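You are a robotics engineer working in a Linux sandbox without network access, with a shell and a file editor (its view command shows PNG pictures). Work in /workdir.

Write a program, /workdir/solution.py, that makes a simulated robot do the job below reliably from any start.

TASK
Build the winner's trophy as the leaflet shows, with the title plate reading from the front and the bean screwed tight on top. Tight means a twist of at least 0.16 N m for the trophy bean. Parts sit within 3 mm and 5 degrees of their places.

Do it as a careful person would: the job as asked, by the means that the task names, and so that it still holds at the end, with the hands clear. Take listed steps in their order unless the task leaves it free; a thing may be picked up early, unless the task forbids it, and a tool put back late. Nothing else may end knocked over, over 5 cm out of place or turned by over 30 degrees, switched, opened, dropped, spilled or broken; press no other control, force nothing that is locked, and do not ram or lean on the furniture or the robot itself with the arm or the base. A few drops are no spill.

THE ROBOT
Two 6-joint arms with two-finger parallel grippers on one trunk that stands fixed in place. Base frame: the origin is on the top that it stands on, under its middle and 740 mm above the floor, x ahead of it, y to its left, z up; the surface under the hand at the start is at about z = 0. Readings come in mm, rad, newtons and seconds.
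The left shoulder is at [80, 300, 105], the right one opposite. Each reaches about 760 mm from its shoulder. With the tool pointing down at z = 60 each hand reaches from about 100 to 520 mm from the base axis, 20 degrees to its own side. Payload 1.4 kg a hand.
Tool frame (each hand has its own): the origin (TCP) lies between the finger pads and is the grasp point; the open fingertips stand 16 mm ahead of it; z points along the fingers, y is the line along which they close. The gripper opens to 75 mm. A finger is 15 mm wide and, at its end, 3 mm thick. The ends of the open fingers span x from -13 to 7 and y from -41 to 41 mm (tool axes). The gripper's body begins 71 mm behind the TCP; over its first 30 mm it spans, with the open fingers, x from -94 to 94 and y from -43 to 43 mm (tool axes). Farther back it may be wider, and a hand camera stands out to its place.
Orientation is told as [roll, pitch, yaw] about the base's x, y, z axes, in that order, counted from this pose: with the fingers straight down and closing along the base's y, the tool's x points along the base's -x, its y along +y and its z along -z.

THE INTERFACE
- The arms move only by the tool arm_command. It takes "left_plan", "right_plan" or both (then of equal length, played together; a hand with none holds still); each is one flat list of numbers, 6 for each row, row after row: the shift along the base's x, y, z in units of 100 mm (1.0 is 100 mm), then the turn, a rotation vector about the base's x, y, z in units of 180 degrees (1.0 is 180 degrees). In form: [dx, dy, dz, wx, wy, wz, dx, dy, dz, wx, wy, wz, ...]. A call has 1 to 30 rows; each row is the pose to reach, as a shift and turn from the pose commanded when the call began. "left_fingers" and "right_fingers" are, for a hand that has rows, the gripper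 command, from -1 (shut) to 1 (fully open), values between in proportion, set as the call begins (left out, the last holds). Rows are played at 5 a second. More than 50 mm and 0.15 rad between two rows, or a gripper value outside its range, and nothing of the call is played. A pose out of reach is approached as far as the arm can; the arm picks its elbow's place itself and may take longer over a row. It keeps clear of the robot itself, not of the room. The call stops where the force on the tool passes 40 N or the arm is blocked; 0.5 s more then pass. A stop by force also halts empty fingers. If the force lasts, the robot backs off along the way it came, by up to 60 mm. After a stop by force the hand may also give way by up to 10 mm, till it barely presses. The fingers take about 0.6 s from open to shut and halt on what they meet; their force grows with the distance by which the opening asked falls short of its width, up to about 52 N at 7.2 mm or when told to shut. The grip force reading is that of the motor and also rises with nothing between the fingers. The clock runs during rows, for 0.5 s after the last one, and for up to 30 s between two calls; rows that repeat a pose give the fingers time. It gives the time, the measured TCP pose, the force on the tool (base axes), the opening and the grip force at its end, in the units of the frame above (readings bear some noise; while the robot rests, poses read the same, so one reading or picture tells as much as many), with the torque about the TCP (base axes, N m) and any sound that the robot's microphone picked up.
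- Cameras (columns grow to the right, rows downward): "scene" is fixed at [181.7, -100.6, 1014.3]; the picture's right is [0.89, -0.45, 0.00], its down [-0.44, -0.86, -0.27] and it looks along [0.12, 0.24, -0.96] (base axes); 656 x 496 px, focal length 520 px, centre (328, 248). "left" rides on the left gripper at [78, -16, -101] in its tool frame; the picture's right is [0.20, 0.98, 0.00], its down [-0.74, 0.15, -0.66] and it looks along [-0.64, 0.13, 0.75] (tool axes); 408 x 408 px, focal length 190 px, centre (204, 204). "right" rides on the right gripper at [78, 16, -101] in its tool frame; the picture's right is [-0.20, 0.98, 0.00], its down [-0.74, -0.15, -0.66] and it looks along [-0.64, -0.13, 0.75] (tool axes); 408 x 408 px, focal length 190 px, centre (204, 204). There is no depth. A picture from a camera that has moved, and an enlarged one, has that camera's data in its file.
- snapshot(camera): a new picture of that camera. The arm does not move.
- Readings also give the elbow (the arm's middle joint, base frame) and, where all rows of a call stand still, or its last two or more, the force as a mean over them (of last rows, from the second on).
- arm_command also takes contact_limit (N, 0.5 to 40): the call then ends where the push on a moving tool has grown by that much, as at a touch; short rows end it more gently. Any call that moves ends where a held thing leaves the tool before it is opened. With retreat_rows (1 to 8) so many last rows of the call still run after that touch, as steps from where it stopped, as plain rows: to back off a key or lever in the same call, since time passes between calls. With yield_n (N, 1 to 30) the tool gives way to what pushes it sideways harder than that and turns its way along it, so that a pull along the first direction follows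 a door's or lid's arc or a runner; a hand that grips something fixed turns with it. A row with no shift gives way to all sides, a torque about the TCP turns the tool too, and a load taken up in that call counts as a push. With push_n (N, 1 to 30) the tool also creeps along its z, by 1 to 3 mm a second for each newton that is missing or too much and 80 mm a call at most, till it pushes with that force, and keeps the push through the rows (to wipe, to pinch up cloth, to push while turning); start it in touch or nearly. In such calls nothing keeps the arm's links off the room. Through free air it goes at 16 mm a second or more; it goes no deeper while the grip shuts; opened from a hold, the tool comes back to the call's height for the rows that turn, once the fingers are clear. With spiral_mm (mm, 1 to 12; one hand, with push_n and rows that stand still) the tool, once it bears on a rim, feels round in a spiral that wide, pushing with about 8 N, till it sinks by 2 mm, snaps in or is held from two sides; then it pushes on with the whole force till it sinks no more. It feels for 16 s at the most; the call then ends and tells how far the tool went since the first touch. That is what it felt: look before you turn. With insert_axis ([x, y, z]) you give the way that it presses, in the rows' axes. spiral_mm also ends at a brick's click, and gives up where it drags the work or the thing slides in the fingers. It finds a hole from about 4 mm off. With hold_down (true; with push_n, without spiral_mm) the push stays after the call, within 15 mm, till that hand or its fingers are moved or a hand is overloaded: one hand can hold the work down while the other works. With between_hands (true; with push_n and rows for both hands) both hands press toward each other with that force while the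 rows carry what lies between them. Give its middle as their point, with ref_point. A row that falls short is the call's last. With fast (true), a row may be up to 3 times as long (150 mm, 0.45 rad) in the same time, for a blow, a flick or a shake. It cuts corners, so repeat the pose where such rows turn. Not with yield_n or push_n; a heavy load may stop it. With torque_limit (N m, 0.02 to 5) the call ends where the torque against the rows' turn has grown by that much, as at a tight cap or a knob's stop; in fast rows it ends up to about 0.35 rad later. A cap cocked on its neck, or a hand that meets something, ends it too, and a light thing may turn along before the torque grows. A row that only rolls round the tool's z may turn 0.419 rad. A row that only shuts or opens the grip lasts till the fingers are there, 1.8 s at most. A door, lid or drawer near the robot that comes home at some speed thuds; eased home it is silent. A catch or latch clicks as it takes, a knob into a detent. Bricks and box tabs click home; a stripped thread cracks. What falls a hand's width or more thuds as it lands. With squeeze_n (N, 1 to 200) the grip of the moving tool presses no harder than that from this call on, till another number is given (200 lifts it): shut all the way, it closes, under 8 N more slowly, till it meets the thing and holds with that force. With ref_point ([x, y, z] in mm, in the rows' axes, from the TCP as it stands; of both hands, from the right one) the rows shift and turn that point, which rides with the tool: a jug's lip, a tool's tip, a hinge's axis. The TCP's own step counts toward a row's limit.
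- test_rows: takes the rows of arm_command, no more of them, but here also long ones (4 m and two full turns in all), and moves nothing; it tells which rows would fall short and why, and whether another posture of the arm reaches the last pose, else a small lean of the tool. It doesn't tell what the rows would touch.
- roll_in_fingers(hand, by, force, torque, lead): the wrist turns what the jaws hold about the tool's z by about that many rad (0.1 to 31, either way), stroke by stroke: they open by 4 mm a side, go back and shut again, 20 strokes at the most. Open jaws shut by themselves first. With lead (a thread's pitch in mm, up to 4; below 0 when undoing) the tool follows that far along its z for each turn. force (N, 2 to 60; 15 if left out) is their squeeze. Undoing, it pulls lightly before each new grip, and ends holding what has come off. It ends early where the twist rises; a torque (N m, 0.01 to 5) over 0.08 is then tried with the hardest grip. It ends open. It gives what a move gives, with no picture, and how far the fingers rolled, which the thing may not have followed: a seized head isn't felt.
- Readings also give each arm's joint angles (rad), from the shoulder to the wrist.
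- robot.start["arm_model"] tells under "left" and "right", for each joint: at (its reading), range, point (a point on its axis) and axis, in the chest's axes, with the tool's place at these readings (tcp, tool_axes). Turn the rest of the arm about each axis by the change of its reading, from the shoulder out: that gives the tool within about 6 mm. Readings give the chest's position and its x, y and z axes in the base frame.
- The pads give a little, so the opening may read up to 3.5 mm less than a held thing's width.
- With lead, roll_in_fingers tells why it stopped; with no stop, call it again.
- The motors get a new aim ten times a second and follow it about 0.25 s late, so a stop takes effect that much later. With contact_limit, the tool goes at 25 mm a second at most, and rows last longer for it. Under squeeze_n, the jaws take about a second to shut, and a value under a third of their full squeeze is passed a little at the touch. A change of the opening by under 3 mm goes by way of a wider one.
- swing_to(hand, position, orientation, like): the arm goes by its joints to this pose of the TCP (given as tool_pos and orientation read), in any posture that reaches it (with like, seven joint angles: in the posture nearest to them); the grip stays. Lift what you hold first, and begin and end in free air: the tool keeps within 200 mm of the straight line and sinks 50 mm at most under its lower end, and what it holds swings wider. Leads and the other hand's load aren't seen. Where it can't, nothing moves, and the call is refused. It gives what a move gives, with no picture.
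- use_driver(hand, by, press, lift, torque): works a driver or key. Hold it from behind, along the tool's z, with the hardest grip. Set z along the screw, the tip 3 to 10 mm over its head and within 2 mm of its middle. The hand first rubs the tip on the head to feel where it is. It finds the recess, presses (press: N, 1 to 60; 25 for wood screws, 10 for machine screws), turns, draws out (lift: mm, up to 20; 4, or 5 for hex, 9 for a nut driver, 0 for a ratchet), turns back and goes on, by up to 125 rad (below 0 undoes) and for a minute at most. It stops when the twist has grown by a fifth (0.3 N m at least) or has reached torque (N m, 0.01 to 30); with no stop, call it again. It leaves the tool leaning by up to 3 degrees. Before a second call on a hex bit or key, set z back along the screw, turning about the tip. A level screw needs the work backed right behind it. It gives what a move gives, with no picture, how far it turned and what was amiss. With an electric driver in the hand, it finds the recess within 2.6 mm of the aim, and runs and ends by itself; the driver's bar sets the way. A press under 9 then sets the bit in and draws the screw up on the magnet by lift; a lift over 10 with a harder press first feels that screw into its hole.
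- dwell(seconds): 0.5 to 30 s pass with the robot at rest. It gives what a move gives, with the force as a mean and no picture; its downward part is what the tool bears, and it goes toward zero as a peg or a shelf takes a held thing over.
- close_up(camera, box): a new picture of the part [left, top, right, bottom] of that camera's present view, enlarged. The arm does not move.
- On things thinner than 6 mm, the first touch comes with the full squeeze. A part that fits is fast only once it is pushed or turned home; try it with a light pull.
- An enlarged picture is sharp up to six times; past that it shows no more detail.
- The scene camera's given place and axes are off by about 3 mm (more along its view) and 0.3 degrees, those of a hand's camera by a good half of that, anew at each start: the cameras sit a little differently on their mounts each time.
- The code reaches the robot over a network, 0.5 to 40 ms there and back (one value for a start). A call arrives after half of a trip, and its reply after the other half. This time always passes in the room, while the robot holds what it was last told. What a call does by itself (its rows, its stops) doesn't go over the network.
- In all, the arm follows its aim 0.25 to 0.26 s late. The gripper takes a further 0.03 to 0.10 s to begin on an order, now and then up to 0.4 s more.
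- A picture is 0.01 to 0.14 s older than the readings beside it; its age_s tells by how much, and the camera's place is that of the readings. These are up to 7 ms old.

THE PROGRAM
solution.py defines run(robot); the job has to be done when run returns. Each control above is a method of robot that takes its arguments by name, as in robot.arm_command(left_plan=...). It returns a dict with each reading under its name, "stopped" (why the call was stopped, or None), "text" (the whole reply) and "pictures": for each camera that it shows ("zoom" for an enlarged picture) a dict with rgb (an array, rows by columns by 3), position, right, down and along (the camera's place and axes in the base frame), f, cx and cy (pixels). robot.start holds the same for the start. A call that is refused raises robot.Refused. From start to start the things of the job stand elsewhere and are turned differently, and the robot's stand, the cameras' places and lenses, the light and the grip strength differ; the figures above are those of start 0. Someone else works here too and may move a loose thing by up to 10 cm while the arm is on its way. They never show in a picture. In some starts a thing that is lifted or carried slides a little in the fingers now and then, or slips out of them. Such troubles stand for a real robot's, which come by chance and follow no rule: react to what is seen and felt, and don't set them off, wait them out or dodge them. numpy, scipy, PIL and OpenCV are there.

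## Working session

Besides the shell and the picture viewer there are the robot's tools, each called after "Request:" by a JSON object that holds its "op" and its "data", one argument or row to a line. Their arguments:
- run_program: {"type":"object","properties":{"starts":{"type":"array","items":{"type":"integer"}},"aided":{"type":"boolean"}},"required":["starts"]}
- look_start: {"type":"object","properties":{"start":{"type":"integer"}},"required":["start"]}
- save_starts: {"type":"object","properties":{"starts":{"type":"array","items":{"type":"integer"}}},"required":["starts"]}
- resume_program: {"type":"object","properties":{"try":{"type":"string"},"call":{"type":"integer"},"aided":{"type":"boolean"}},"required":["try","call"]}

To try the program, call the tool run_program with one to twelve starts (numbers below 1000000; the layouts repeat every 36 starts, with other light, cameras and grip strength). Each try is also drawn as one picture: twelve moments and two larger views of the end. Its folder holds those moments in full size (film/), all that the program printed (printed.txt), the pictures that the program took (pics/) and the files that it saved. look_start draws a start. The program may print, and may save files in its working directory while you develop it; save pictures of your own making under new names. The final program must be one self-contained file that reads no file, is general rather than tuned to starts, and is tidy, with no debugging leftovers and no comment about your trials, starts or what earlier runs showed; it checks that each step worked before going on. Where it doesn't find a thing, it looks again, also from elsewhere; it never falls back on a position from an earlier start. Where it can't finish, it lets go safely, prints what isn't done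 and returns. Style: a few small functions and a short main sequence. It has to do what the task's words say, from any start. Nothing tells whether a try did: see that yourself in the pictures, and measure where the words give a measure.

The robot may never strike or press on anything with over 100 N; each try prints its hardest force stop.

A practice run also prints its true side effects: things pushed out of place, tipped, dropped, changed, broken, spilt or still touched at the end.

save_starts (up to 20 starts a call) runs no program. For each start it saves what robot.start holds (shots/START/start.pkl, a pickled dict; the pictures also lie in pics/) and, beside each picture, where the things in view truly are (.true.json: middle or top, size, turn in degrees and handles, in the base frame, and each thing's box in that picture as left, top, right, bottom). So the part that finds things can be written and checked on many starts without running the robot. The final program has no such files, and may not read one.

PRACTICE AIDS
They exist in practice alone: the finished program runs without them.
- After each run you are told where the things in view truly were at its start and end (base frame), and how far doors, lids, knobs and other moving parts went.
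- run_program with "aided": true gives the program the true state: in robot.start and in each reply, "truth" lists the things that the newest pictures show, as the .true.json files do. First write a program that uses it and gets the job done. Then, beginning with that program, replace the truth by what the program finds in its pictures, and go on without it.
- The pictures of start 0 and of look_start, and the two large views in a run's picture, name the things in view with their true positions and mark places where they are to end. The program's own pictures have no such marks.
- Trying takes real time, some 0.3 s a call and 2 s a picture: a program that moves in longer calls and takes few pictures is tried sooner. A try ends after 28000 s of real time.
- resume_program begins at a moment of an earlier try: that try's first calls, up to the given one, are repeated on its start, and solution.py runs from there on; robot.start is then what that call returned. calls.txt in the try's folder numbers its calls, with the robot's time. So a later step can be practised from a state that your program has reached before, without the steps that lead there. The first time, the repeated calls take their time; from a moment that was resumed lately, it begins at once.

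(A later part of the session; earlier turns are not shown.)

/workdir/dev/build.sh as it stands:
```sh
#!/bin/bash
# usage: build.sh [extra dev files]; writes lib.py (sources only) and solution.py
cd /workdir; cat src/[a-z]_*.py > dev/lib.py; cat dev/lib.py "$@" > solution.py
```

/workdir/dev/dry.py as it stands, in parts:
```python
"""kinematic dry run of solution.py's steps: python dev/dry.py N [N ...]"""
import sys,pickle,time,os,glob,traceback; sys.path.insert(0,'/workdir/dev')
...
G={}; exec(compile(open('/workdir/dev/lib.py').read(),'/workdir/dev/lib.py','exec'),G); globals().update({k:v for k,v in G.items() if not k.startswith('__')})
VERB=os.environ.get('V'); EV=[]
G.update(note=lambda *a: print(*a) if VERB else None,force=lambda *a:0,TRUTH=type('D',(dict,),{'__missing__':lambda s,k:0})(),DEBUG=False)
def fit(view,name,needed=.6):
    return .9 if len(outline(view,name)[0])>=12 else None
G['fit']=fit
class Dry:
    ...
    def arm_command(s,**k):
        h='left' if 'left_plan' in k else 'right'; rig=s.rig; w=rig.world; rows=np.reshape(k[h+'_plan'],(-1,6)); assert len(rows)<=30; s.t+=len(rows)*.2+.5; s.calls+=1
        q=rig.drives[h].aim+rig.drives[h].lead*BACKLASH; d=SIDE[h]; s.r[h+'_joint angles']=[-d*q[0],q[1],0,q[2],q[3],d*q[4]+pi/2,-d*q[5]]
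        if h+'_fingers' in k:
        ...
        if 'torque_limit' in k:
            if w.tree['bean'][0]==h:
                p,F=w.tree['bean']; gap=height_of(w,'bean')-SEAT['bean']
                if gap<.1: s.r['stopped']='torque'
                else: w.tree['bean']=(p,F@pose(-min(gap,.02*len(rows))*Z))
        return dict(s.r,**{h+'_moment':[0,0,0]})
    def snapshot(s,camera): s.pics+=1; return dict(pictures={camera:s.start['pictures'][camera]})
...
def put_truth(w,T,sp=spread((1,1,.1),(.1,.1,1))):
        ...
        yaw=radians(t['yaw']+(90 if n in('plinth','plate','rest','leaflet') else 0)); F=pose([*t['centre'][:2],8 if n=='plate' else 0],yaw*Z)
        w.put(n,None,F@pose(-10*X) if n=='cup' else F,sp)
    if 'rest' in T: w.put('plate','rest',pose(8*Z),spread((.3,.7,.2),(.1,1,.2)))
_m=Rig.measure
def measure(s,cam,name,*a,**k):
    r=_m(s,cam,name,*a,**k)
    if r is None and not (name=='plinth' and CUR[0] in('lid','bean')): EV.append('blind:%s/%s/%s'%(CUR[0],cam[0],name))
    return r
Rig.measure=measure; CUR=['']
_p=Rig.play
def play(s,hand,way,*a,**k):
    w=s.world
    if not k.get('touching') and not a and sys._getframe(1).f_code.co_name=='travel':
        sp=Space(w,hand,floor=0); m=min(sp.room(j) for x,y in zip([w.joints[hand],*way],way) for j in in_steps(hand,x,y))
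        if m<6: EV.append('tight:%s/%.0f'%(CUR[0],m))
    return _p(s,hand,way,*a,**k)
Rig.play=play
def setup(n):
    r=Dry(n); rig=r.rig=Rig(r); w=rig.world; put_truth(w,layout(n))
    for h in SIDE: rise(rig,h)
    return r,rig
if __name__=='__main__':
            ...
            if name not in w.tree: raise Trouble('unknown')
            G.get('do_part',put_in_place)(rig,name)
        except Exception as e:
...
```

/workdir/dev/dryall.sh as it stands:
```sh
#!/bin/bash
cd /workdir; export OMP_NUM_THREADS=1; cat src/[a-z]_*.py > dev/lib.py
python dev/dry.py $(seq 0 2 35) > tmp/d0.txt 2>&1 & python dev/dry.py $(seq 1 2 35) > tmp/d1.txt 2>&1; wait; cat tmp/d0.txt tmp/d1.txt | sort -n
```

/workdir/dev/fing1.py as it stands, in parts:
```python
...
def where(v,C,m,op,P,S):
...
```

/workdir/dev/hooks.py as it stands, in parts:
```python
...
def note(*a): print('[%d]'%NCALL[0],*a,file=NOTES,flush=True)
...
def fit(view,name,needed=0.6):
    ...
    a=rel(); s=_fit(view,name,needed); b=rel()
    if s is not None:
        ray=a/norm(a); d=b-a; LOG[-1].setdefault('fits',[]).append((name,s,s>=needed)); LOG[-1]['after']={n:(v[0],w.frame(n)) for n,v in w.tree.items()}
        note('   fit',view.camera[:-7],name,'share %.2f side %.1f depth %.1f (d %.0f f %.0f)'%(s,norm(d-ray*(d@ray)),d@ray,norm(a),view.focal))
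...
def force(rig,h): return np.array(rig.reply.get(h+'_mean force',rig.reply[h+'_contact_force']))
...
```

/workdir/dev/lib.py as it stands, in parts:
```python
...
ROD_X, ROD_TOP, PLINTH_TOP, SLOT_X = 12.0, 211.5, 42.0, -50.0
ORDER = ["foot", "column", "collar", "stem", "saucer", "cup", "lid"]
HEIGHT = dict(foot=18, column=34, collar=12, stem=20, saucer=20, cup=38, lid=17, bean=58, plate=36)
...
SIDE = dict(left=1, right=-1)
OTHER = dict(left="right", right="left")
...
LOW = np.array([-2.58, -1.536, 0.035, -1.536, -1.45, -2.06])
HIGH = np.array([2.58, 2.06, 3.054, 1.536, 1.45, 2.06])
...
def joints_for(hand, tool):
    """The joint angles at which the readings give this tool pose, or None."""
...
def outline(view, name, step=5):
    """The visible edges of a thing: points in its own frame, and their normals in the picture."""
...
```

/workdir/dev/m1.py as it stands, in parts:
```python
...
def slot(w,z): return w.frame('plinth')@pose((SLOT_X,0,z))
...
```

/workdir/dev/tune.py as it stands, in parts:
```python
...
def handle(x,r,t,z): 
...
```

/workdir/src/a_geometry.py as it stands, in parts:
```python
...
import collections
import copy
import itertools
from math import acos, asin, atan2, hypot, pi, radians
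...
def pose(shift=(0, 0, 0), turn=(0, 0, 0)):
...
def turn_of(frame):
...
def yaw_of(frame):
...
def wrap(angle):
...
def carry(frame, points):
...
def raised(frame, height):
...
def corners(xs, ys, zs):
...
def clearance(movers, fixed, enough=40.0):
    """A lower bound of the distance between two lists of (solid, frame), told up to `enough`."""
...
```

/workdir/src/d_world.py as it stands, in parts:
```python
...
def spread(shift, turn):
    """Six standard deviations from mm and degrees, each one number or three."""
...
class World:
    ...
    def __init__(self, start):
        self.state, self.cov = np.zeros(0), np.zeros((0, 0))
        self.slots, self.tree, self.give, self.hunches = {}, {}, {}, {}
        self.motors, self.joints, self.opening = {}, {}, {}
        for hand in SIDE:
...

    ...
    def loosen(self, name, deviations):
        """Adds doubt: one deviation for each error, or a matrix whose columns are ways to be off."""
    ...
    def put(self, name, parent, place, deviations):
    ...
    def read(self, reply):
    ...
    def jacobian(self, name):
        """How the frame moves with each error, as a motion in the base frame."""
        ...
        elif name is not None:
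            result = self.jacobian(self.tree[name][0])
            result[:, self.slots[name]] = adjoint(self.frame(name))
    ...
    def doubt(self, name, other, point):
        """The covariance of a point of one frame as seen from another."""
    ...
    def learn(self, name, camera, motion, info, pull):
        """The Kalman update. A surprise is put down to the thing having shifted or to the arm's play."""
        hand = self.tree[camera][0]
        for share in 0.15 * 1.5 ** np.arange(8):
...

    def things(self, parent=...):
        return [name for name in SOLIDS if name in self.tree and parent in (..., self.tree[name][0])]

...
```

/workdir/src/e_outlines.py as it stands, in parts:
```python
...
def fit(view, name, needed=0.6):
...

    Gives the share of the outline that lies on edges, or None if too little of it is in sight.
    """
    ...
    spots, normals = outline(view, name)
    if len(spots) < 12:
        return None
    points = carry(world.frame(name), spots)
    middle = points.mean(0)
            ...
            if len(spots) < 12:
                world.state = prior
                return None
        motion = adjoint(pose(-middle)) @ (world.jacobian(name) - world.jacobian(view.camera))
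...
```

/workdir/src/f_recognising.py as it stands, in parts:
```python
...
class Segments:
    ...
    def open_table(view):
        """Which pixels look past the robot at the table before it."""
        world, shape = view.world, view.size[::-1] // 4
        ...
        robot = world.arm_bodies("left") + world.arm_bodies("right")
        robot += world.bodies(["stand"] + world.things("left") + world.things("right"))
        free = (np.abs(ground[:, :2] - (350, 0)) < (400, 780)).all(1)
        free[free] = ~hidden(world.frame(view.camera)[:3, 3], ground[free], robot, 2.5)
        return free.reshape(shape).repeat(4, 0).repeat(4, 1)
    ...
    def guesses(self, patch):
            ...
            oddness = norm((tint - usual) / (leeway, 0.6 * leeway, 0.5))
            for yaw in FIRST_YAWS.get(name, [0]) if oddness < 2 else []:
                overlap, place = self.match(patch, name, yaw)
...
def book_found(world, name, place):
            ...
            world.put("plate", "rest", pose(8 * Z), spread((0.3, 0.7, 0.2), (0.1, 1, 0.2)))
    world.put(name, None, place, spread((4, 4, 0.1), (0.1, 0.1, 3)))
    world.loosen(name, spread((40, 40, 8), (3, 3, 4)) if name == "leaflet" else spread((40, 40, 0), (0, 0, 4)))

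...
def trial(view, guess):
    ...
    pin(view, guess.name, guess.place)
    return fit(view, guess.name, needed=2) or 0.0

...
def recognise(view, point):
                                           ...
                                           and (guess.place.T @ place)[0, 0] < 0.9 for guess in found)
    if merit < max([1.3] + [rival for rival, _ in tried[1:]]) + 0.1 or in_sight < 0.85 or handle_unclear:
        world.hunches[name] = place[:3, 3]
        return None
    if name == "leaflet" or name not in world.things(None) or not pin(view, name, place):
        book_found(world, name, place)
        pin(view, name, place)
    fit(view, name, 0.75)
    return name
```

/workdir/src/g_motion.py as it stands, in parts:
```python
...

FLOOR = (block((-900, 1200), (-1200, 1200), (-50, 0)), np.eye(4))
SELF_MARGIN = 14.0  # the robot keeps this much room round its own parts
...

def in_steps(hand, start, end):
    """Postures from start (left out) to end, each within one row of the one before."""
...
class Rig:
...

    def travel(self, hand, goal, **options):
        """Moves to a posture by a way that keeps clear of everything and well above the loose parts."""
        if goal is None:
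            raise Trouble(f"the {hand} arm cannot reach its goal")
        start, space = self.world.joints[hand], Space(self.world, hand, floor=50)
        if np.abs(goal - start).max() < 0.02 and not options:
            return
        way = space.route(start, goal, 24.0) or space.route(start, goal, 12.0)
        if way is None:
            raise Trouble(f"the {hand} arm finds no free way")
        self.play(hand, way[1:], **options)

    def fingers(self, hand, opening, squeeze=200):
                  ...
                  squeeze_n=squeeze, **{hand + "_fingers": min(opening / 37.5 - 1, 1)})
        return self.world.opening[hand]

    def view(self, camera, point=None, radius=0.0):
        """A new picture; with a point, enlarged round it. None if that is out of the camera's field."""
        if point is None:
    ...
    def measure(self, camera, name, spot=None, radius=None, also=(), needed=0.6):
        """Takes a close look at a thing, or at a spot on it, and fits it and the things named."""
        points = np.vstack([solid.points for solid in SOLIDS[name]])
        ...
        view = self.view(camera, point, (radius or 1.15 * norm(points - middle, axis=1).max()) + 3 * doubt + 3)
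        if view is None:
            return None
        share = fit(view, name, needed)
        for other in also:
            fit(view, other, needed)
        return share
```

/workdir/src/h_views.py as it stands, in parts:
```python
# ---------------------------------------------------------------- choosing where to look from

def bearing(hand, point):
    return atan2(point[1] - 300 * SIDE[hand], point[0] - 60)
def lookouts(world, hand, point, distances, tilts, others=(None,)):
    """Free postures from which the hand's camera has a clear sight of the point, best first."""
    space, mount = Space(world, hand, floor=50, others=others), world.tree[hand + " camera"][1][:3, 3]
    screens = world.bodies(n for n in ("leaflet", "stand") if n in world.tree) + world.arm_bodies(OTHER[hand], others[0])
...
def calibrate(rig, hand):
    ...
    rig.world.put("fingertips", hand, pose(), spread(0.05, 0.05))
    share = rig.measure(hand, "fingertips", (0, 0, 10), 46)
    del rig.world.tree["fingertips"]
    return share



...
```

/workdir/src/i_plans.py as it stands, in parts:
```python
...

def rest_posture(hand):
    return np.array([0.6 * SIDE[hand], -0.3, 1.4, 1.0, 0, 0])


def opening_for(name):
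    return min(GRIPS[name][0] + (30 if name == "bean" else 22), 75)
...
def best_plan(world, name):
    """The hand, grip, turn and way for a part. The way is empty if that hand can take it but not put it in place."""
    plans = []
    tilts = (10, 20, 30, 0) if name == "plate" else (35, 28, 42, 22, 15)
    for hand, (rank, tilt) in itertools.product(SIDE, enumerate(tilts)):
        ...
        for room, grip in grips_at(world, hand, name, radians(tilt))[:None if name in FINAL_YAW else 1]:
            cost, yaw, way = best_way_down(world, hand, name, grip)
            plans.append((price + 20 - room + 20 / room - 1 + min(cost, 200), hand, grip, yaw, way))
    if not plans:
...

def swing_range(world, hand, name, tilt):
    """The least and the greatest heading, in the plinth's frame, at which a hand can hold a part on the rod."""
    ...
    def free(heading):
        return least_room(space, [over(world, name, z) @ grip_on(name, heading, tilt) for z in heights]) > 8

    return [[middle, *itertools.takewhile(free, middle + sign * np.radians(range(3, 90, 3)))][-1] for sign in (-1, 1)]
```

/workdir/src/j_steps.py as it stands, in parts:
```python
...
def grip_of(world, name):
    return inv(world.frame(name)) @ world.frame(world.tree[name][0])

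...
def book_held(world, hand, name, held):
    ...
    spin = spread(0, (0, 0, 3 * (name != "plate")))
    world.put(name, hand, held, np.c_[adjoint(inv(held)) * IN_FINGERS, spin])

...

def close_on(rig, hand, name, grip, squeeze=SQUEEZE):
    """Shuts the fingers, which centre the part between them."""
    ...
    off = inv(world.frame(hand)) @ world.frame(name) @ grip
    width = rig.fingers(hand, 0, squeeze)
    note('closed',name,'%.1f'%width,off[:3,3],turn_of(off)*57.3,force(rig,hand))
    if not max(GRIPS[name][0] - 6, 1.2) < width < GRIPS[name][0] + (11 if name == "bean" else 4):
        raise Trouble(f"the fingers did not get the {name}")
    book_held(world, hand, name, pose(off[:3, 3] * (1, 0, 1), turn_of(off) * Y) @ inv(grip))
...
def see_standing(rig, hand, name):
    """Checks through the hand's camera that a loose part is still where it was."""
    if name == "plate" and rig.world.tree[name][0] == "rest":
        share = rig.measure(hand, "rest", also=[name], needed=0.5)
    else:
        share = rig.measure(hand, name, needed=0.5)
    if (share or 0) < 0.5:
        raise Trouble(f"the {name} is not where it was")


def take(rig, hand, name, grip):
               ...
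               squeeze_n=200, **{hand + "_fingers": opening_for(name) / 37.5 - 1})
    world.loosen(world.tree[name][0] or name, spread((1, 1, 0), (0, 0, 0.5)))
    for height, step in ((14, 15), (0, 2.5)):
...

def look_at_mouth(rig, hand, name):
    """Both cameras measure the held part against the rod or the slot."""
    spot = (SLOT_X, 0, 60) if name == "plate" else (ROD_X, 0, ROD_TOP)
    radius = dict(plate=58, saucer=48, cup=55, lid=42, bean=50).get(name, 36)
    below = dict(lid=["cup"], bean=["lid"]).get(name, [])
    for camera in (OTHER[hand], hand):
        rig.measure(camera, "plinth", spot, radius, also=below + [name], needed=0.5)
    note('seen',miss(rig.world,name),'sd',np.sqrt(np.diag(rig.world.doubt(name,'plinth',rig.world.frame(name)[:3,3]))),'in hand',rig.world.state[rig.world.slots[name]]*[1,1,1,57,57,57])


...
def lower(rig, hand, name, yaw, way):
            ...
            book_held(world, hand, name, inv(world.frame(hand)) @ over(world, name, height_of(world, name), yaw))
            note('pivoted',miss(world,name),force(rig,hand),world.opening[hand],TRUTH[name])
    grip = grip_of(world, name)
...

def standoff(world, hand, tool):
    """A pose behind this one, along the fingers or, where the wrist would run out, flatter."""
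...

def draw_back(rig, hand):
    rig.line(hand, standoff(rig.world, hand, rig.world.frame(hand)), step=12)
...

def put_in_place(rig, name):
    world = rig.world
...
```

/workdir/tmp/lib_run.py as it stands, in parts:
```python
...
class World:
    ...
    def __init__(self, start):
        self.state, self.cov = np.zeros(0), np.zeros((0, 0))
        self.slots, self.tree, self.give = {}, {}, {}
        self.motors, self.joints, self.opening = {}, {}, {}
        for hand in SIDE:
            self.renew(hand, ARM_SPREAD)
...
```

```bash
cd /workdir; export OMP_NUM_THREADS=1; cp -r src src_bak1; python - <<'E'
import sys; sys.path.insert(0,'dev'); from sub import sub
sub('src/d_world.py',
'''        self.slots, self.tree, self.give, self.hunches = {}, {}, {}, {}
''','''        self.slots, self.tree, self.give = {}, {}, {}
        self.found, self.hunches = set(), {}
''',
'''    def things(self, parent=...):''','''    def parent(self, name):
        return self.tree[name][0] if name in self.tree else None

    def things(self, parent=...):''',
'''parent in (..., self.tree[name][0])]''','''parent in (..., self.parent(name))]''',
'''hand = self.tree[camera][0]''','''hand = self.parent(camera)''',
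'''self.jacobian(self.tree[name][0])''','''self.jacobian(self.parent(name))''')
sub('src/f_recognising.py',
'''        robot += world.bodies(["stand"] + world.things("left") + world.things("right"))
''','''        robot += world.bodies(["stand"] + world.things("left") + world.things("right"))
        robot += world.bodies(world.things("plinth") if "plinth" in world.found else [])
''',
'''"""Which pixels look past the robot at the table before it."""''','''"""Which pixels look at the table, past the robot and what it has built."""''',
'''            for yaw in FIRST_YAWS.get(name, [0]) if oddness < 2 else []:''','''            for yaw in FIRST_YAWS.get(name, [0]) if oddness < 2 and not self.view.world.parent(name) else []:''',
'''    if merit < max([1.3] + [rival for rival, _ in tried[1:]]) + 0.1 or in_sight < 0.85 or handle_unclear:
        world.hunches[name] = place[:3, 3]
        return None
    if name == "leaflet" or name not in world.things(None) or not pin(view, name, place):
        book_found(world, name, place)
        pin(view, name, place)
    fit(view, name, 0.75)
    return name
''','''    enough = max([score + 0.65 if name == "plinth" else 1.3] + [rival for rival, _ in tried[1:]]) + 0.1
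    if merit < enough or in_sight < 0.85 or handle_unclear:
        if merit > world.hunches.get(name, [0])[0]:
            world.hunches[name] = merit, place[:3, 3]
        return None
    if name == "leaflet" or name not in world.found or not pin(view, name, place):
        book_found(world, name, place)
        pin(view, name, place)
    fit(view, name, 0.75)
    return name


def lose(world, name):
    """Notes that a thing is no longer where it was believed to be."""
    point = world.frame(name)[:3, 3] * (1, 1, 0)
    if world.parent(name):
        world.put(name, None, pose(point), spread(0, 0))
    world.found.discard(name)
    world.hunches.pop(name, None)
    if name != "plinth":
        world.hunches[name] = 0, point
''',
'''    world.put(name, None, place, spread((4, 4, 0.1), (0.1, 0.1, 3)))
''','''    world.found.add(name)
    world.put(name, None, place, spread((4, 4, 0.1), (0.1, 0.1, 3)))
''')
sub('src/g_motion.py',
'''def in_steps(hand''','''def lowest_safe(world):
    """How low a hand may travel: above the loose parts, or above the rod as long as a tall thing is not found."""
    return 50 if world.found >= {"plinth", "leaflet"} else 240


def in_steps(hand''',
'''Space(self.world, hand, floor=50)''','''Space(self.world, hand, floor=lowest_safe(self.world))''',
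'''"""Takes a close look at a thing, or at a spot on it, and fits it and the things named."""''',
'''"""Takes a close look at a thing, or at a spot on it. Gives those of it and the things named that fit."""''',
'''        if view is None:
            return None
        share = fit(view, name, needed)
        for other in also:
            fit(view, other, needed)
        return share
''','''        return {thing for thing in (name, *also) if view and fit(view, thing, needed) >= needed}
''')
sub('src/e_outlines.py',
'''    Gives the share of the outline that lies on edges, or None if too little of it is in sight.''','''    Gives the share of the outline that lies on edges, or 0 if too little of it is in sight.''',
'''    if len(spots) < 12:
        return None
    points''','''    if len(spots) < 12:
        return 0.0
    points''',
'''                world.state = prior
                return None''','''                world.state = prior
                return 0.0''')
sub('src/f_recognising.py','fit(view, guess.name, needed=2) or 0.0','fit(view, guess.name, needed=2)')
s=open('src/h_views.py').read()
s=s.replace('floor=50, others=others','floor=lowest_safe(world), others=others')
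s=s.replace('''    share = rig.measure(hand, "fingertips", (0, 0, 10), 46)
    del rig.world.tree["fingertips"]
    return share

''','''    rig.measure(hand, "fingertips", (0, 0, 10), 46)
    del rig.world.tree["fingertips"]
''')
s=s.replace('''# ---------------------------------------------------------------- choosing where to look from

''','''# ---------------------------------------------------------------- looking for things

HIGH_VIEW, LOW_VIEW = (-0.39, 1.565, 1.42, 0, 0), (-0.36, 1.92, 1.405, 0, 0)  # postures, but for the swing


def rest_posture(hand):
    return np.array([0.6 * SIDE[hand], -0.3, 1.4, 1.0, 0, 0])


''')
s=s.rstrip('\n')+'''


def stations():
    """Cameras and postures that together show the whole table. A camera without a posture looks as it stands."""
    yield from ((camera, None) for camera in ("scene", *SIDE))
    for folded, swings in ((HIGH_VIEW, (-10, 35, -45)), (LOW_VIEW, (-80, -25, 30, 85, -110)), (HIGH_VIEW, (80, 10, -80))):
        for swing, hand in itertools.product(swings, SIDE):
            yield hand, np.r_[radians(swing) * SIDE[hand], folded]
        yield "scene", None


def closer_look(world, point, visit):
    """A camera and a posture for a look down on a point, another for each visit."""
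    hands = sorted(SIDE, key=lambda hand: -SIDE[hand] * point[1])[::-1 if visit % 2 else 1]
    choices = ((hand, joints) for hand in hands for joints in lookouts(world, hand, point, (260, 330, 420), (15, 35, 0)))
    return next(itertools.islice(choices, 9 * (visit // 2), None), ("scene", None))


def search(rig, wanted):
    """Looks from more and more places till the wanted things are all found. Hunches are followed first."""
    world, tour, visits = rig.world, stations(), collections.Counter()
    while missing := [name for name in wanted if name not in world.found]:
        hunch = next((name for name in missing if name in world.hunches and visits[name] < 5), None)
        if hunch:
            camera, posture = closer_look(world, world.hunches.pop(hunch)[1], visits[hunch])
            visits[hunch] += 1
        else:
            camera, posture = next(tour, (None, None))
        note('search',missing,hunch,camera,posture)
        if camera is None:
            raise Trouble(f"not found: {', '.join(missing)}")
        if posture is not None:
            if world.things(camera) or not rig.way_to(camera, posture):
                continue
            rig.travel(camera, posture)
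        look_round(rig, camera)


def survey(rig):
    """Finds all things, and lets each hand's camera take its bearings from the plinth and the rod."""
    world = rig.world
    look_round(rig, "scene")
    for hand in SIDE:
        calibrate(rig, hand)
        rise(rig, hand)
    for hand in SIDE:
        rig.play(hand, [np.r_[radians(-55) * SIDE[hand], HIGH_VIEW]])
        look_round(rig, hand)
    search(rig, TINTS)
    for hand in SIDE:
        rig.travel(hand, rest_posture(hand))
    for hand in SIDE:
        for spot, radius, distances, tilts in (((0, 0, 80), 150, (330, 300, 360), (30, 45, 20)),
                                               ((ROD_X, 0, ROD_TOP - 15), 40, (260, 230, 300, 350), (60, 45, 75, 30))):
            point = carry(world.frame("plinth"), spot)
            rig.travel(hand, next(lookouts(world, hand, point, distances, tilts), rest_posture(hand)))
            rig.measure(hand, "plinth", spot, radius)


'''
open('src/h_views.py','w').write(s)
sub('src/g_motion.py',
'''    def travel(self, hand, goal, **options):
        """Moves to a posture by a way that keeps clear of everything and well above the loose parts."""
        if goal is None:
            raise Trouble(f"the {hand} arm cannot reach its goal")
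        start, space = self.world.joints[hand], Space(self.world, hand, floor=lowest_safe(self.world))
        if np.abs(goal - start).max() < 0.02 and not options:
            return
        way = space.route(start, goal, 24.0) or space.route(start, goal, 12.0)
        if way is None:
            raise Trouble(f"the {hand} arm finds no free way")
        self.play(hand, way[1:], **options)
''','''    def travel(self, hand, goal, **options):
        """Moves to a posture by a way that keeps clear of everything and well above the loose parts."""
        if goal is None:
            raise Trouble(f"the {hand} arm cannot reach its goal")
        start, space = self.world.joints[hand], Space(self.world, hand, floor=lowest_safe(self.world))
        if np.abs(goal - start).max() < 0.02 and not options:
            return
        way = space.route(start, goal, 24.0) or space.route(start, goal, 12.0)
        if way is None:
            raise NoWay(f"the {hand} arm finds no free way")
        self.play(hand, way[1:], **options)
''',
'''FLOOR = (''','''class NoWay(Trouble):
    """A move was not begun, for want of room."""


FLOOR = (''')
sub('src/h_views.py',
'''        if posture is not None:
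            if world.things(camera) or not rig.way_to(camera, posture):
                continue
            rig.travel(camera, posture)
        look_round(rig, camera)
''','''        if posture is None or not world.things(camera) and visit(rig, camera, posture):
            look_round(rig, camera)
''',
'''def search(rig, wanted):''','''def visit(rig, hand, posture):
    """Goes to a posture if there is room for that, and tells whether it did."""
    if Space(rig.world, hand, floor=lowest_safe(rig.world)).room(posture) < 10:
        return False
    with contextlib.suppress(NoWay):
        rig.travel(hand, posture)
        return True
    return False


def search(rig, wanted):''',
'''def closer_look(world, point, visit):
    """A camera and a posture for a look down on a point, another for each visit."""
    hands = sorted(SIDE, key=lambda hand: -SIDE[hand] * point[1])[::-1 if visit % 2 else 1]''','''def closer_look(world, point, count):
    """A camera and a posture for a look down on a point, another for each count."""
    hands = sorted(SIDE, key=lambda hand: -SIDE[hand] * point[1])[::-1 if count % 2 else 1]''','9 * (visit // 2)','9 * (count // 2)')
sub('src/a_geometry.py','import copy\n','import contextlib\nimport copy\n')
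sub('src/i_plans.py','''def rest_posture(hand):
    return np.array([0.6 * SIDE[hand], -0.3, 1.4, 1.0, 0, 0])


''','',
'''    """The hand, grip, turn and way for a part. The way is empty if that hand can take it but not put it in place."""
    plans = []
    tilts = (10, 20, 30, 0) if name == "plate" else (35, 28, 42, 22, 15)''','''    """The hand and the grip with which a part is best taken from where it stands."""
    plans = []
    tilts = (10, 20, 30, 0) if name == "plate" else (35, 28, 42, 22, 15, 5, -5, -15)''',
'''            cost, yaw, way = best_way_down(world, hand, name, grip)
            plans.append((price + 20 - room + 20 / room - 1 + min(cost, 200), hand, grip, yaw, way))''','''            cost = best_way_down(world, hand, name, grip)[0]
            plans.append((price + 20 - room + 20 / room - 1 + min(cost, 200), hand, grip))''',
'''def swing_range(''','''def best_hand(world, name):
    """The least cost at which a part goes into its place from a well-chosen grip, and the hand for that."""
    return min((best_way_down(world, hand, name, grip_on(name, 0, radians(35)))[0], hand) for hand in SIDE)


def good_spot(world, hand, name, grip):
    """A free spot where this hand can stand a part down, and from which the best hand for it can take it."""
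    taker, here, tried = best_hand(world, name)[1], world.frame(name)[:3, 3], copy.deepcopy(world)
    space = Space(world, hand, opening_for(name), [name], {}, None, [rest_posture(OTHER[hand])])
    for point in sorted(corners(range(120, 460, 35), range(-490, 500, 35), (0,)), key=lambda point: norm(point - here)):
        for swing in SWINGS[:7:2]:
            place = pose(point, (bearing(hand, point) + swing - heading_of(grip)) * Z)
            tried.put(name, None, place, spread(0, 0))
            if (clearance(tried.bodies([name]), space.fixed) > 30
                    and least_room(space, [raised(place @ grip, height) for height in (0, 70)]) > 12
                    and any(room > 12 for room, _ in grips_at(tried, taker, name, radians(35)))):
                return place
    raise Trouble(f"there is no free spot for the {name}")


def swing_range(''')
s=open('src/i_plans.py').read().rstrip('\n')+'''


def best_stroke(world, angle, tilt):
    """The hand, its heading and its turn that take the cup farthest through this angle, clear of the handle."""
    strokes = []
    for hand in SIDE:
        low, high = swing_range(world, hand, "cup", tilt)
        for heading in np.linspace(low, high, 25):
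            turn = np.clip(heading + angle, low, high) - heading
            if abs(np.sin(heading - turn_in_place(world, "cup"))) < 0.75:
                cost = abs(angle - turn) + 0.05 * (abs(2 * heading + turn - low - high) + low - high)
                strokes.append((cost, hand, heading, turn))
    if not strokes:
        raise Trouble("no hand can turn the cup")
    return min(strokes)[1:]
'''
open('src/i_plans.py','w').write(s)

sub('src/j_steps.py',
'''inv(world.frame(name)) @ world.frame(world.tree[name][0])''','''inv(world.frame(name)) @ world.frame(world.parent(name))''',
'''def close_on(rig''','''def holds(world, hand, name):
    width = GRIPS[name][0]
    return max(width - 6, 1.2) < world.opening[hand] < width + (11 if name == "bean" else 4)


def close_on(rig''',
'''    width = rig.fingers(hand, 0, squeeze)
    note('closed',name,'%.1f'%width,off[:3,3],turn_of(off)*57.3,force(rig,hand))
    if not max(GRIPS[name][0] - 6, 1.2) < width < GRIPS[name][0] + (11 if name == "bean" else 4):
''','''    rig.fingers(hand, 0, squeeze)
    note('closed',name,'%.1f'%world.opening[hand],off[:3,3],turn_of(off)*57.3,force(rig,hand))
    if not holds(world, hand, name):
''',
'''    if name == "plate" and rig.world.tree[name][0] == "rest":
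        share = rig.measure(hand, "rest", also=[name], needed=0.5)
    else:
        share = rig.measure(hand, name, needed=0.5)
    if (share or 0) < 0.5:
        raise Trouble(f"the {name} is not where it was")
''','''    loose = rig.world.parent(name) or name
    if loose not in rig.measure(hand, loose, also={name} - {loose}, needed=0.5):
        lose(rig.world, loose)
        raise Trouble(f"the {loose} is not where it was")
''',
'''world.loosen(world.tree[name][0] or name,''','''world.loosen(world.parent(name) or name,''',
'''def look_at_mouth(rig, hand, name):
    """Both cameras measure the held part against the rod or the slot."""
''','''def stand_down(rig, hand, name):
    """Stands a held part on the table, at a spot from which it can be taken well."""
    world = rig.world
    place = good_spot(world, hand, name, grip_of(world, name))
    note('stand down',name,place[:3,3])
    make_way(rig, hand, [raised(place @ grip_of(world, name), height) for height in (0, 70)])
    rig.travel(hand, world.solve(hand, raised(place @ grip_of(world, name), 70)))
    world.loosen(name, world.give[name])
    rig.measure(hand, name)
    rig.line(hand, raised(place @ grip_of(world, name), 14), step=15)
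    rig.line(hand, raised(place @ grip_of(world, name), -4), step=2.5, touching=True)
    frame = world.frame(name)
    world.put(name, None, pose(frame[:3, 3] * (1, 1, 0), yaw_of(frame) * Z), spread((4, 4, 0.1), (0.1, 0.1, 3)))
    rig.fingers(hand, opening_for(name))
    rig.line(hand, raised(world.frame(hand), 70), step=12)
    see_standing(rig, hand, name)


def look_at_mouth(rig, hand, name):
    """Both cameras measure the held part against the rod or the slot, allowing for more and more of a slide."""
    world = rig.world
''',
'''    for camera in (OTHER[hand], hand):
        rig.measure(camera, "plinth", spot, radius, also=below + [name], needed=0.5)
    note('seen',miss(rig.world,name),'sd',np.sqrt(np.diag(rig.world.doubt(name,'plinth',rig.world.frame(name)[:3,3]))),'in hand',rig.world.state[rig.world.slots[name]]*[1,1,1,57,57,57])
''','''    for slide in (0, 3, 8):
        world.loosen(name, slide * world.give[name])
        seen = {thing for camera in (OTHER[hand], hand)
                for thing in rig.measure(camera, "plinth", spot, radius + 2 * slide, below + [name], 0.5)}
        note('seen',seen,miss(rig.world,name),'sd',np.sqrt(np.diag(rig.world.doubt(name,'plinth',rig.world.frame(name)[:3,3]))),'in hand',rig.world.state[rig.world.slots[name]]*[1,1,1,57,57,57])
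        if name in seen and len(seen) > 1:
            return
    if seen <= {name}:
        lose(world, "plinth")
        raise Trouble("the plinth is not where it was")
    raise Trouble(f"the {name} is not seen in the fingers")
''',
'''world.opening[hand],TRUTH[name])''','''world.opening[hand],TRUTH.get(name))''')
s=open('src/j_steps.py').read(); s=s[:s.index('def put_in_place')]
s+='''def put_in_place(rig, hand, name, grip):
    """Takes a held part down the rod or into the slot, and lets it go there. The bean gets its first turn."""
    world = rig.world
    _, yaw, way = best_way_down(world, hand, name, grip)
    if not way:
        raise Trouble(f"the {hand} hand cannot bring the {name} to its place")
    note('=====',name,hand,'tilt %.0f'%(tilt_of(grip)*57.3),'ends',way[-1][0]-SEAT[name],'yaw %.0f'%(yaw*57.3))
    work = [over(world, name, height, yaw) @ held for height, held in way[::3] + way[-1:]]
    if name == "bean":
        stroke = wrap(swing_range(world, hand, name, tilt_of(grip))[0] + 0.06 - yaw - heading_of(grip))
        work += [over(world, name, SEAT[name], yaw + share * stroke) @ grip for share in (1, 0.75, 0.25, 0.5)]
    enter(rig, hand, name, yaw, work + [standoff(world, hand, work[-1])])
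    if name == "bean":
        twist(rig, hand, name, stroke, 0.06, 8)
    elif name != "plate":
        lower(rig, hand, name, yaw, way)
    open_round(rig, hand, name)
    if name == "bean":
        swing_round(rig, hand, yaw + heading_of(grip) + stroke / 2)
    draw_back(rig, hand)
'''
open('src/j_steps.py','w').write(s)
sub('src/g_motion.py','''        return self.world.opening[hand]

    def view''','''
    def view''')
open('src/k_job.py','w').write('''

# ---------------------------------------------------------------- the job

def fetch_and_place(rig, name):
    """Gets a part onto the trophy; by way of another spot, if no good grip is to be had where it stands."""
    world = rig.world
    for relays in (2, 1, 0):
        search(rig, ["plinth", "rest" if world.parent(name) == "rest" else name])
        hand = world.parent(name)
        if hand in SIDE:
            grip = grip_of(world, name)
        else:
            hand, grip = best_plan(world, name)
            take(rig, hand, name, grip)
        if not relays or name == "plate" or best_way_down(world, hand, name, grip)[0] < best_hand(world, name)[0] + 30:
            return put_in_place(rig, hand, name, grip)
        stand_down(rig, hand, name)


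def inspect(rig, name):
    """Measures a part in its place, from more and more sides till it has been seen well. Tells whether it was."""
    world, sightings = rig.world, 0
    point = carry(world.frame(name), HEIGHT[name] / 2 * Z)
    below = [part for part in ORDER if SEAT[part] < SEAT[name]][-1:]
    for skip, hand in itertools.product((None, 0, 9, 27), SIDE):
        if skip is not None:
            choices = itertools.islice(lookouts(world, hand, point, (230, 280, 340), (50, 35, 65)), skip, None)
            if not any(visit(rig, hand, joints) for joints in itertools.islice(choices, 3)):
                continue
        world.loosen("plinth", spread((0.2, 0.2, 0), (0, 0, 0.1)))
        sightings += name in rig.measure(hand, "plinth", carry(inv(world.frame("plinth")), point), 60, below + [name], 0.55)
        turn_doubt = np.sqrt(world.cov.diagonal()[world.slots[name][5]])
        note('inspect',name,hand,skip,sightings,miss(world,name)+(0,0,MOUTH[name]-SEAT[name]),'yaw %.1f sd %.1f'%(turn_in_place(world,name)*57.3,turn_doubt*57.3),TRUTH.get(name),TRUTH.get('plinth'))
        if sightings > (name in FINAL_YAW) and (name != "cup" or turn_doubt < radians(1.2)):
            break
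    return sightings > 0


def check_seat(rig, name):
    """Makes sure that a part is in its place. One that is not counts as loose again."""
    world = rig.world
    world.loosen(name, spread((0.3, 2, 2), (2, 1, 0)) if name == "plate" else spread((0, 0, 1.5), (0, 0, 4)))
    if not inspect(rig, name):
        lose(world, name)
        raise Trouble(f"the {name} is not seen in its place")
    if name == "plate" and norm(miss(world, name) + (MOUTH[name] - SEAT[name]) * Z) > 2.3:
        world.put(name, None, world.frame(name), spread(2, 1))
        raise Trouble("the plate sits askew")


def turn_cup(rig):
    """Turns the cup on the rod, stroke by stroke, till its handle points to the right."""
    world, tilt = rig.world, radians(40)
    for _ in range(8):
        angle = wrap(FINAL_YAW["cup"] - turn_in_place(world, "cup"))
        if abs(angle) < radians(2.2):
            return
        hand, heading, turn = best_stroke(world, angle, tilt)
        note('turn cup',hand,angle*57.3,heading*57.3,turn*57.3)
        reach_for(rig, hand, "cup", heading, tilt, heading + turn * np.linspace(0, 1, 4))
        close_on(rig, hand, "cup", grip_on("cup", heading - turn_in_place(world, "cup"), tilt))
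        twist(rig, hand, "cup", turn, 0.06)
        open_round(rig, hand, "cup")
        draw_back(rig, hand)
        check_seat(rig, "cup")
    raise Trouble("the cup's handle does not stay to the right")


def screw_tight(rig):
    """Runs the bean down with a light grip till it meets resistance, then tightens it till it turns no farther."""
    world, tilt = rig.world, radians(45)
    hand = max(SIDE, key=lambda hand: np.ptp(swing_range(world, hand, "bean", tilt)))
    low, high = swing_range(world, hand, "bean", tilt)
    reach_for(rig, hand, "bean", (low + high) / 2, tilt, np.linspace(low, high, 5))
    snug = False
    for _ in range(36):
        swing_round(rig, hand, high)
        world.loosen("bean", spread((0, 0, 1), (0, 0, 3)))
        rig.measure(OTHER[hand], "lid", (0, 0, 35), 50, ["bean"])
        gap, before = height_of(world, "bean") - SEAT["bean"], heading_of(world.frame(hand))
        close_on(rig, hand, "bean", grip_on("bean", high - turn_in_place(world, "bean"), tilt), 200 if snug else 20)
        if snug:
            stopped = twist(rig, hand, "bean", max(low - high, -0.5), 0.02, torque_limit=TIGHT)
        else:
            stopped = twist(rig, hand, "bean", low - high, torque_limit=0.2)
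        turned = wrap(before - heading_of(world.frame(hand)))
        note('stroke',snug,stopped,'gap %.1f turned %.0f'%(gap,turned*57.3),force(rig,hand),rig.reply[hand+'_moment'],[TRUTH.get(n) and (TRUTH[n]['centre'],TRUTH[n]['yaw'],TRUTH[n]['tilt']) for n in('bean','cup','plinth')])
        open_round(rig, hand, "bean")
        if snug and stopped and turned < radians(8) and gap < 2.5:
            swing_round(rig, hand, (low + high) / 2)
            return draw_back(rig, hand)
        snug = stopped
    raise Trouble("the bean does not get tight")


def get_clear(rig, hand):
    """After trouble: notes what became of the part in a hand, and takes the hand out into free air."""
    world = rig.world
    for name in world.things(hand):
        rig.fingers(hand, 0, SQUEEZE)
        off = miss(world, name)
        if norm(off[:2]) < 5 and off[2] < dict(plate=-6, bean=-3).get(name, -12):
            open_round(rig, hand, name)
        elif not holds(world, hand, name):
            lose(world, name)
    tool = world.frame(hand)
    at_rod = norm((tool - over(world, "bean", 0))[:2, 3]) < 45 if "plinth" in world.tree else False
    if world.things(hand):
        rig.line(hand, raised(tool, 40 if at_rod or tool[2, 3] < 90 else 0), step=8, touching=True)
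    elif at_rod or tool[2, 3] < 90:
        rig.fingers(hand, min(world.opening[hand] + 30, 75))
        rig.line(hand, standoff(world, hand, tool) if at_rod else raised(tool, 70), step=10)


def retreat(rig):
    """Takes both hands clear and to rest, as far as that can be done."""
    for move in (get_clear, get_clear, lambda rig, hand: rig.travel(hand, rest_posture(hand))):
        for hand in SIDE:
            try:
                move(rig, hand)
            except Trouble as trouble:
                print(f"While drawing back: {trouble}")


def build_in(rig, name):
    """One step of the leaflet, checked, and taken up again after trouble."""
    world = rig.world
    for _ in range(7):
        try:
            if world.parent(name) != "plinth":
                fetch_and_place(rig, name)
            check_seat(rig, name)
            if name == "cup":
                turn_cup(rig)
            if name == "bean":
                screw_tight(rig)
            return
        except Trouble as trouble:
            print(f"Trouble with the {name}: {trouble}")
            note('TROUBLE',name,trouble,TRUTH.get(name))
            retreat(rig)
    raise Trouble(f"the {name} was tried too often")


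def run(robot):
    rig, steps = Rig(robot), ["plate", *ORDER, "bean"]
    try:
        survey(rig)
        while steps:
            build_in(rig, steps[0])
            steps.pop(0)
        print("The trophy is built and the bean is tight.")
    except Trouble as trouble:
        print(f"Not done: {', '.join(steps)} ({trouble})")
    retreat(rig)
''')
sub('src/k_job.py','''def fetch_and_place''','''TIGHT = 0.35  # N m: twice what is asked, for the joints' friction blurs the reading, and too little to turn the plinth


def fetch_and_place''')
sub('src/j_steps.py','''    world.put(name, hand, held, np.c_''','''    world.found.add(name)
    world.put(name, hand, held, np.c_''')
E
grep -n "tree\[" src/*.py
```

```text
src/d_world.py:50:        self.tree[name], self.give[name] = (parent, place), deviations
src/d_world.py:78:        parent, place = self.tree[name]
src/d_world.py:128:        return self.tree[name][0] if name in self.tree else None
src/h_views.py:16:    space, mount = Space(world, hand, floor=lowest_safe(world), others=others), world.tree[hand + " camera"][1][:3, 3]
src/h_views.py:38:    del rig.world.tree["fingertips"]
```

```bash
cd /workdir; export OMP_NUM_THREADS=1; python - <<'E'
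import sys; sys.path.insert(0,'dev'); from sub import sub
sub('dev/dry.py',
"return .9 if len(outline(view,name)[0])>=12 else None","return .9 if len(outline(view,name)[0])>=12 else 0.",
"TRUTH=type('D',(dict,),{'__missing__':lambda s,k:0})()","TRUTH={},print=lambda *a: EV.append('P:'+str(a[0]))",
"        q=rig.drives[h].aim+","        old=s.r[h+'_joint angles']; q=rig.drives[h].aim+",
"if gap<.1: s.r['stopped']='torque'","if gap<.1: s.r['stopped']='torque'; s.r[h+'_joint angles']=old",
"        return dict(s.r,**{h+'_moment':[0,0,0]})","        return dict(s.r)",
"        w.put(n,None,F@pose(-10*X) if n=='cup' else F,sp)","        w.put(n,None,F@pose(-10*X) if n=='cup' else F,sp); w.found.add(n)",
"""_m=Rig.measure
def measure(s,cam,name,*a,**k):
    r=_m(s,cam,name,*a,**k)
    if r is None and not (name=='plinth' and CUR[0] in('lid','bean')): EV.append('blind:%s/%s/%s'%(CUR[0],cam[0],name))
    return r
Rig.measure=measure; CUR=['']
""","""CUR=['']
def logged(fn,text):
    f=G[fn]
    def g(*a,**k):
        t=text(*a,**k)
        if t: EV.append(t)
        return f(*a,**k)
    G[fn]=g
logged('stand_down',lambda rig,h,n:'relay:'+n); logged('best_stroke',lambda w,a,t:'cupturn%.0f'%(a*57.3))
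logged('lower',lambda rig,h,n,yaw,way:way[-1][0]-SEAT[n]>12 and 'high:%s/%.0f'%(n,way[-1][0]-SEAT[n]))
logged('visit',lambda rig,h,j:'visit:'+CUR[0])
""",
"G.get('do_part',put_in_place)(rig,name)","build_in(rig,name)",
"    for h in SIDE: rise(rig,h)\n","    w.found.add('leaflet')\n    for h in SIDE: rise(rig,h)\n")
sub('dev/hooks.py',"    if s is not None:\n","    if s and needed<=1:\n",
"else F,sp)\n","else F,sp); w.found.add(n)\n")
E
time dev/dryall.sh | cut -c1-420
```

```text
Still running in the background as job /tmp/bash_jobs.1000/d88419ee79f3 (pid 6757).
```

```bash
cd /workdir; cat tmp/d0.txt tmp/d1.txt | sort -n | cut -c1-420
```

```text
0 sim 3654s calls 1507 pics 366 cpu 91s visit:cup cupturn-91 P:Trouble with the bean: the bean does not get tight P:While drawing back: the left arm cannot reach along its way visit:bean FAIL:bean:the bean was tried too often@build_in
1 sim 3080s calls 1481 pics 348 cpu 60s FAIL:foot:unknown@ visit:cup P:Trouble with the bean: the bean does not get tight visit:bean FAIL:bean:the bean was tried too often@build_in
2 sim 3705s calls 1526 pics 382 cpu 88s visit:cup cupturn144 P:Trouble with the cup: the right arm cannot reach its goal FAIL:cup:the cup was tried too often@build_in P:Trouble with the bean: the bean does not get tight P:While drawing back: the left arm cannot reach along its way visit:bean FAIL:bean:the bean was tried too often@build_in
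3 sim 3209s calls 1533 pics 375 cpu 72s visit:foot visit:cup cupturn-151 P:Trouble with the cup: the right arm cannot reach its goal FAIL:cup:the cup was tried too often@build_in P:Trouble with the bean: the bean does not get tight visit:bean FAIL:bean:the bean was tried too often@build_in
4 sim 3630s calls 1495 pics 357 cpu 72s visit:cup P:Trouble with the bean: the bean does not get tight P:While drawing back: the left arm cannot reach along its way visit:bean FAIL:bean:the bean was tried too often@build_in
5 sim 3671s calls 1500 pics 356 cpu 74s visit:cup P:Trouble with the bean: the bean does not get tight P:While drawing back: the right arm cannot reach along its way visit:bean FAIL:bean:the bean was tried too often@build_in
6 sim 3102s calls 1510 pics 363 cpu 70s high:foot/24 visit:cup cupturn98 P:Trouble with the cup: the left arm cannot reach along its way P:While drawing back: the left arm cannot reach along its way P:While drawing back: the left arm finds no free way P:Trouble with the bean: the bean does not get tight visit:bean FAIL:bean:the bean was tried too often@build_in
7 sim 3624s calls 1492 pics 357 cpu 57s visit:cup P:Trouble with the bean: the bean does not get tight P:While drawing back: the left arm cannot reach along its way visit:bean FAIL:bean:the bean was tried too often@build_in
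8 sim 310s calls 157 pics 77 cpu 18s visit:cup FAIL:bean:unknown@
9 sim 3056s calls 1490 pics 357 cpu 63s visit:cup P:Trouble with the bean: the bean does not get tight visit:bean FAIL:bean:the bean was tried too often@build_in
10 sim 3642s calls 1494 pics 357 cpu 85s visit:cup P:Trouble with the bean: the bean does not get tight P:While drawing back: the left arm cannot reach along its way visit:bean FAIL:bean:the bean was tried too often@build_in
11 sim 3047s calls 1498 pics 356 cpu 72s high:foot/66 high:column/48 high:collar/14 visit:cup P:Trouble with the bean: the bean does not get tight visit:bean FAIL:bean:the bean was tried too often@build_in
12 sim 386s calls 191 pics 89 cpu 15s visit:cup
13 sim 3630s calls 1494 pics 358 cpu 66s visit:cup P:Trouble with the bean: the bean does not get tight P:While drawing back: the left arm cannot reach along its way visit:bean FAIL:bean:the bean was tried too often@build_in
14 sim 3587s calls 1476 pics 348 cpu 75s visit:cup P:Trouble with the lid: no hand can take the lid FAIL:lid:the lid was tried too often@build_in P:Trouble with the bean: the bean does not get tight P:While drawing back: the left arm cannot reach along its way visit:bean FAIL:bean:the bean was tried too often@build_in
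15 sim 3673s calls 1503 pics 358 cpu 75s visit:cup P:Trouble with the bean: the bean does not get tight P:While drawing back: the right arm cannot reach along its way visit:bean FAIL:bean:the bean was tried too often@build_in
```

```bash
cd /workdir; kill -- -$(cat /tmp/bash_jobs.1000/d88419ee79f3/pid); export OMP_NUM_THREADS=1; python - <<'E'
import sys; sys.path.insert(0,'dev'); from sub import sub
sub('dev/dry.py',
"""            if w.tree['bean'][0]==h:
                p,F=w.tree['bean']; gap=height_of(w,'bean')-SEAT['bean']
                if gap<.1: s.r['stopped']='torque'; s.r[h+'_joint angles']=old
                else: w.tree['bean']=(p,F@pose(-min(gap,.02*len(rows))*Z))
""","""            s.turn+=1
            if s.turn>1: s.r['stopped']='torque'; s.r[h+'_joint angles']=old
""")
s=open('src/j_steps.py').read(); a=s.index('def standoff'); b=s.index('def draw_back'); st=s[a:b]
open('src/j_steps.py','w').write(s[:a]+s[b:])
sub('src/i_plans.py','def swing_range(',st+'def swing_range(',
'''        return least_room(space, [over(world, name, z) @ grip_on(name, heading, tilt) for z in heights]) > 8
''','''        tools = [over(world, name, z) @ grip_on(name, heading, tilt) for z in heights]
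        return least_room(space, tools + [standoff(world, hand, tools[0])] * (name == "cup")) > 8
''')
E
dev/build.sh; cat > tmp/t.py <<'E'
import sys; sys.path.insert(0,'/workdir/dev')
from dry import *
for n,name in((14,'lid'),(22,'foot'),(31,'saucer')):
    r,rig=setup(n); w=rig.world; F=w.frame(name); hand='right'
    sp=Space(w,hand,opening_for(name),[name],{},None,[rest_posture('left')])
    for tilt in (25,15,5,-5,-15,-25):
        out=[]
        for sw in (0,45,90,135,180):
            g=grip_on(name,bearing(hand,F[:3,3])-yaw_of(F)+radians(sw),radians(tilt))
            for h in (0,70):
                j=joints_for(hand,raised(F@g,h)); out.append('none' if j is None else ('lim%s'%np.where((j<LOW+.05)|(j>HIGH-.05))[0] if ((j<LOW+.05)|(j>HIGH-.05)).any() else '%.0f'%sp.room(j)))
        print(n,tilt,out)
for n in (11,6,30,23,33,35):
  r,rig=setup(n); w=rig.world
  for name in('foot','column'):
    print(n,name,[(h,t,'%.0f'%best_way_down(w,h,name,grip_on(name,0,radians(t)))[0]) for h in SIDE for t in (22,28,35,42)])
E
python tmp/t.py
```

```text
14 25 ['-71', '-41', '-36', '-7', '-19', 'lim[3]', 'lim[5]', 'lim[3 5]', 'lim[5]', 'lim[3 5]']
14 15 ['-54', '-28', '-33', '-11', '-13', '4', 'lim[5]', 'lim[3 5]', 'lim[5]', 'lim[3 5]']
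14 5 ['-51', '-17', '-26', '-16', '-14', '-4', 'lim[5]', 'lim[3 5]', 'lim[5]', 'lim[3 5]']
14 -5 ['-31', '-7', '-25', '-11', '-13', '-5', '-39', '-21', 'lim[5]', 'lim[3 5]']
14 -15 ['-13', '1', '-26', '-7', '-15', '-3', '-45', '-36', 'lim[5]', 'lim[3 5]']
14 -25 ['2', '7', '-13', '-3', '-11', '-3', '-47', '-48', 'lim[3]', 'lim[3]']
22 25 ['-70', '-45', '-33', '-18', '-31', '-12', 'lim[5]', 'lim[3 5]', 'lim[5]', 'lim[3 5]']
22 15 ['-54', '-31', '-31', '-11', '-20', '-7', 'lim[5]', 'lim[3 5]', 'lim[5]', 'lim[3 5]']
22 5 ['-51', '-18', '-26', '-17', '-13', '-9', 'lim[5]', 'lim[5]', 'lim[5]', 'lim[3 5]']
22 -5 ['-30', '-7', '-24', '-12', '-12', '-14', '-33', '-32', 'lim[5]', 'lim[3 5]']
22 -15 ['-11', '1', '-23', '-7', '-12', '-15', '-37', '-48', 'lim[5]', 'lim[3 5]']
22 -25 ['5', '8', '-10', '-3', '-12', '-11', '-40', '-54', 'lim[0 3]', 'lim[0 3]']
31 25 ['-69', '-39', '-39', '-10', '-26', 'lim[3]', 'lim[5]', 'lim[3 5]', 'lim[5]', 'lim[3 5]']
31 15 ['-54', '-28', '-37', '-11', '-21', '-2', 'lim[5]', 'lim[3 5]', 'lim[5]', 'lim[3 5]']
31 5 ['-51', '-17', '-28', '-16', '-17', '-11', 'lim[5]', 'lim[3 5]', 'lim[5]', 'lim[3 5]']
31 -5 ['-35', '-8', '-26', '-12', '-20', '-12', '-44', 'lim[3]', 'lim[5]', 'lim[3 5]']
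31 -15 ['-17', '-1', '-29', '-9', '-20', '-10', '-52', 'lim[3]', 'lim[5]', 'lim[3 5]']
31 -25 ['-2', '4', '-17', '-6', '-19', '-8', '-53', 'lim[3]', 'lim[0 3]', 'lim[0 3]']
11 foot [('left', 22, 'inf'), ('left', 28, 'inf'), ('left', 35, 'inf'), ('left', 42, 'inf'), ('right', 22, 'inf'), ('right', 28, '66'), ('right', 35, '66'), ('right', 42, '66')]
11 column [('left', 22, 'inf'), ('left', 28, 'inf'), ('left', 35, 'inf'), ('left', 42, 'inf'), ('right', 22, 'inf'), ('right', 28, '90'), ('right', 35, '48'), ('right', 42, '48')]
6 foot [('left', 22, '66'), ('left', 28, '0'), ('left', 35, '0'), ('left', 42, '0'), ('right', 22, 'inf'), ('right', 28, 'inf'), ('right', 35, 'inf'), ('right', 42, 'inf')]
6 column [('left', 22, 'inf'), ('left', 28, '0'), ('left', 35, '0'), ('left', 42, '0'), ('right', 22, 'inf'), ('right', 28, 'inf'), ('right', 35, 'inf'), ('right', 42, 'inf')]
30 foot [('left', 22, '66'), ('left', 28, '0'), ('left', 35, '0'), ('left', 42, '0'), ('right', 22, 'inf'), ('right', 28, 'inf'), ('right', 35, 'inf'), ('right', 42, 'inf')]
30 column [('left', 22, 'inf'), ('left', 28, '0'), ('left', 35, '0'), ('left', 42, '0'), ('right', 22, 'inf'), ('right', 28, 'inf'), ('right', 35, 'inf'), ('right', 42, 'inf')]
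23 foot [('left', 22, 'inf'), ('left', 28, '0'), ('left', 35, '0'), ('left', 42, '0'), ('right', 22, 'inf'), ('right', 28, '0'), ('right', 35, '0'), ('right', 42, '0')]
23 column [('left', 22, 'inf'), ('left', 28, '0'), ('left', 35, '0'), ('left', 42, '0'), ('right', 22, 'inf'), ('right', 28, 'inf'), ('right', 35, '0'), ('right', 42, '0')]
33 foot [('left', 22, 'inf'), ('left', 28, '0'), ('left', 35, '0'), ('left', 42, '0'), ('right', 22, 'inf'), ('right', 28, '0'), ('right', 35, '0'), ('right', 42, '0')]
33 column [('left', 22, 'inf'), ('left', 28, '0'), ('left', 35, '0'), ('left', 42, '0'), ('right', 22, 'inf'), ('right', 28, '0'), ('right', 35, '0'), ('right', 42, '0')]
35 foot [('left', 22, 'inf'), ('left', 28, 'inf'), ('left', 35, '0'), ('left', 42, '0'), ('right', 22, '0'), ('right', 28, '0'), ('right', 35, '0'), ('right', 42, '0')]
35 column [('left', 22, 'inf'), ('left', 28, 'inf'), ('left', 35, '0'), ('left', 42, '0'), ('right', 22, '0'), ('right', 28, '0'), ('right', 35, '0'), ('right', 42, '0')]
```

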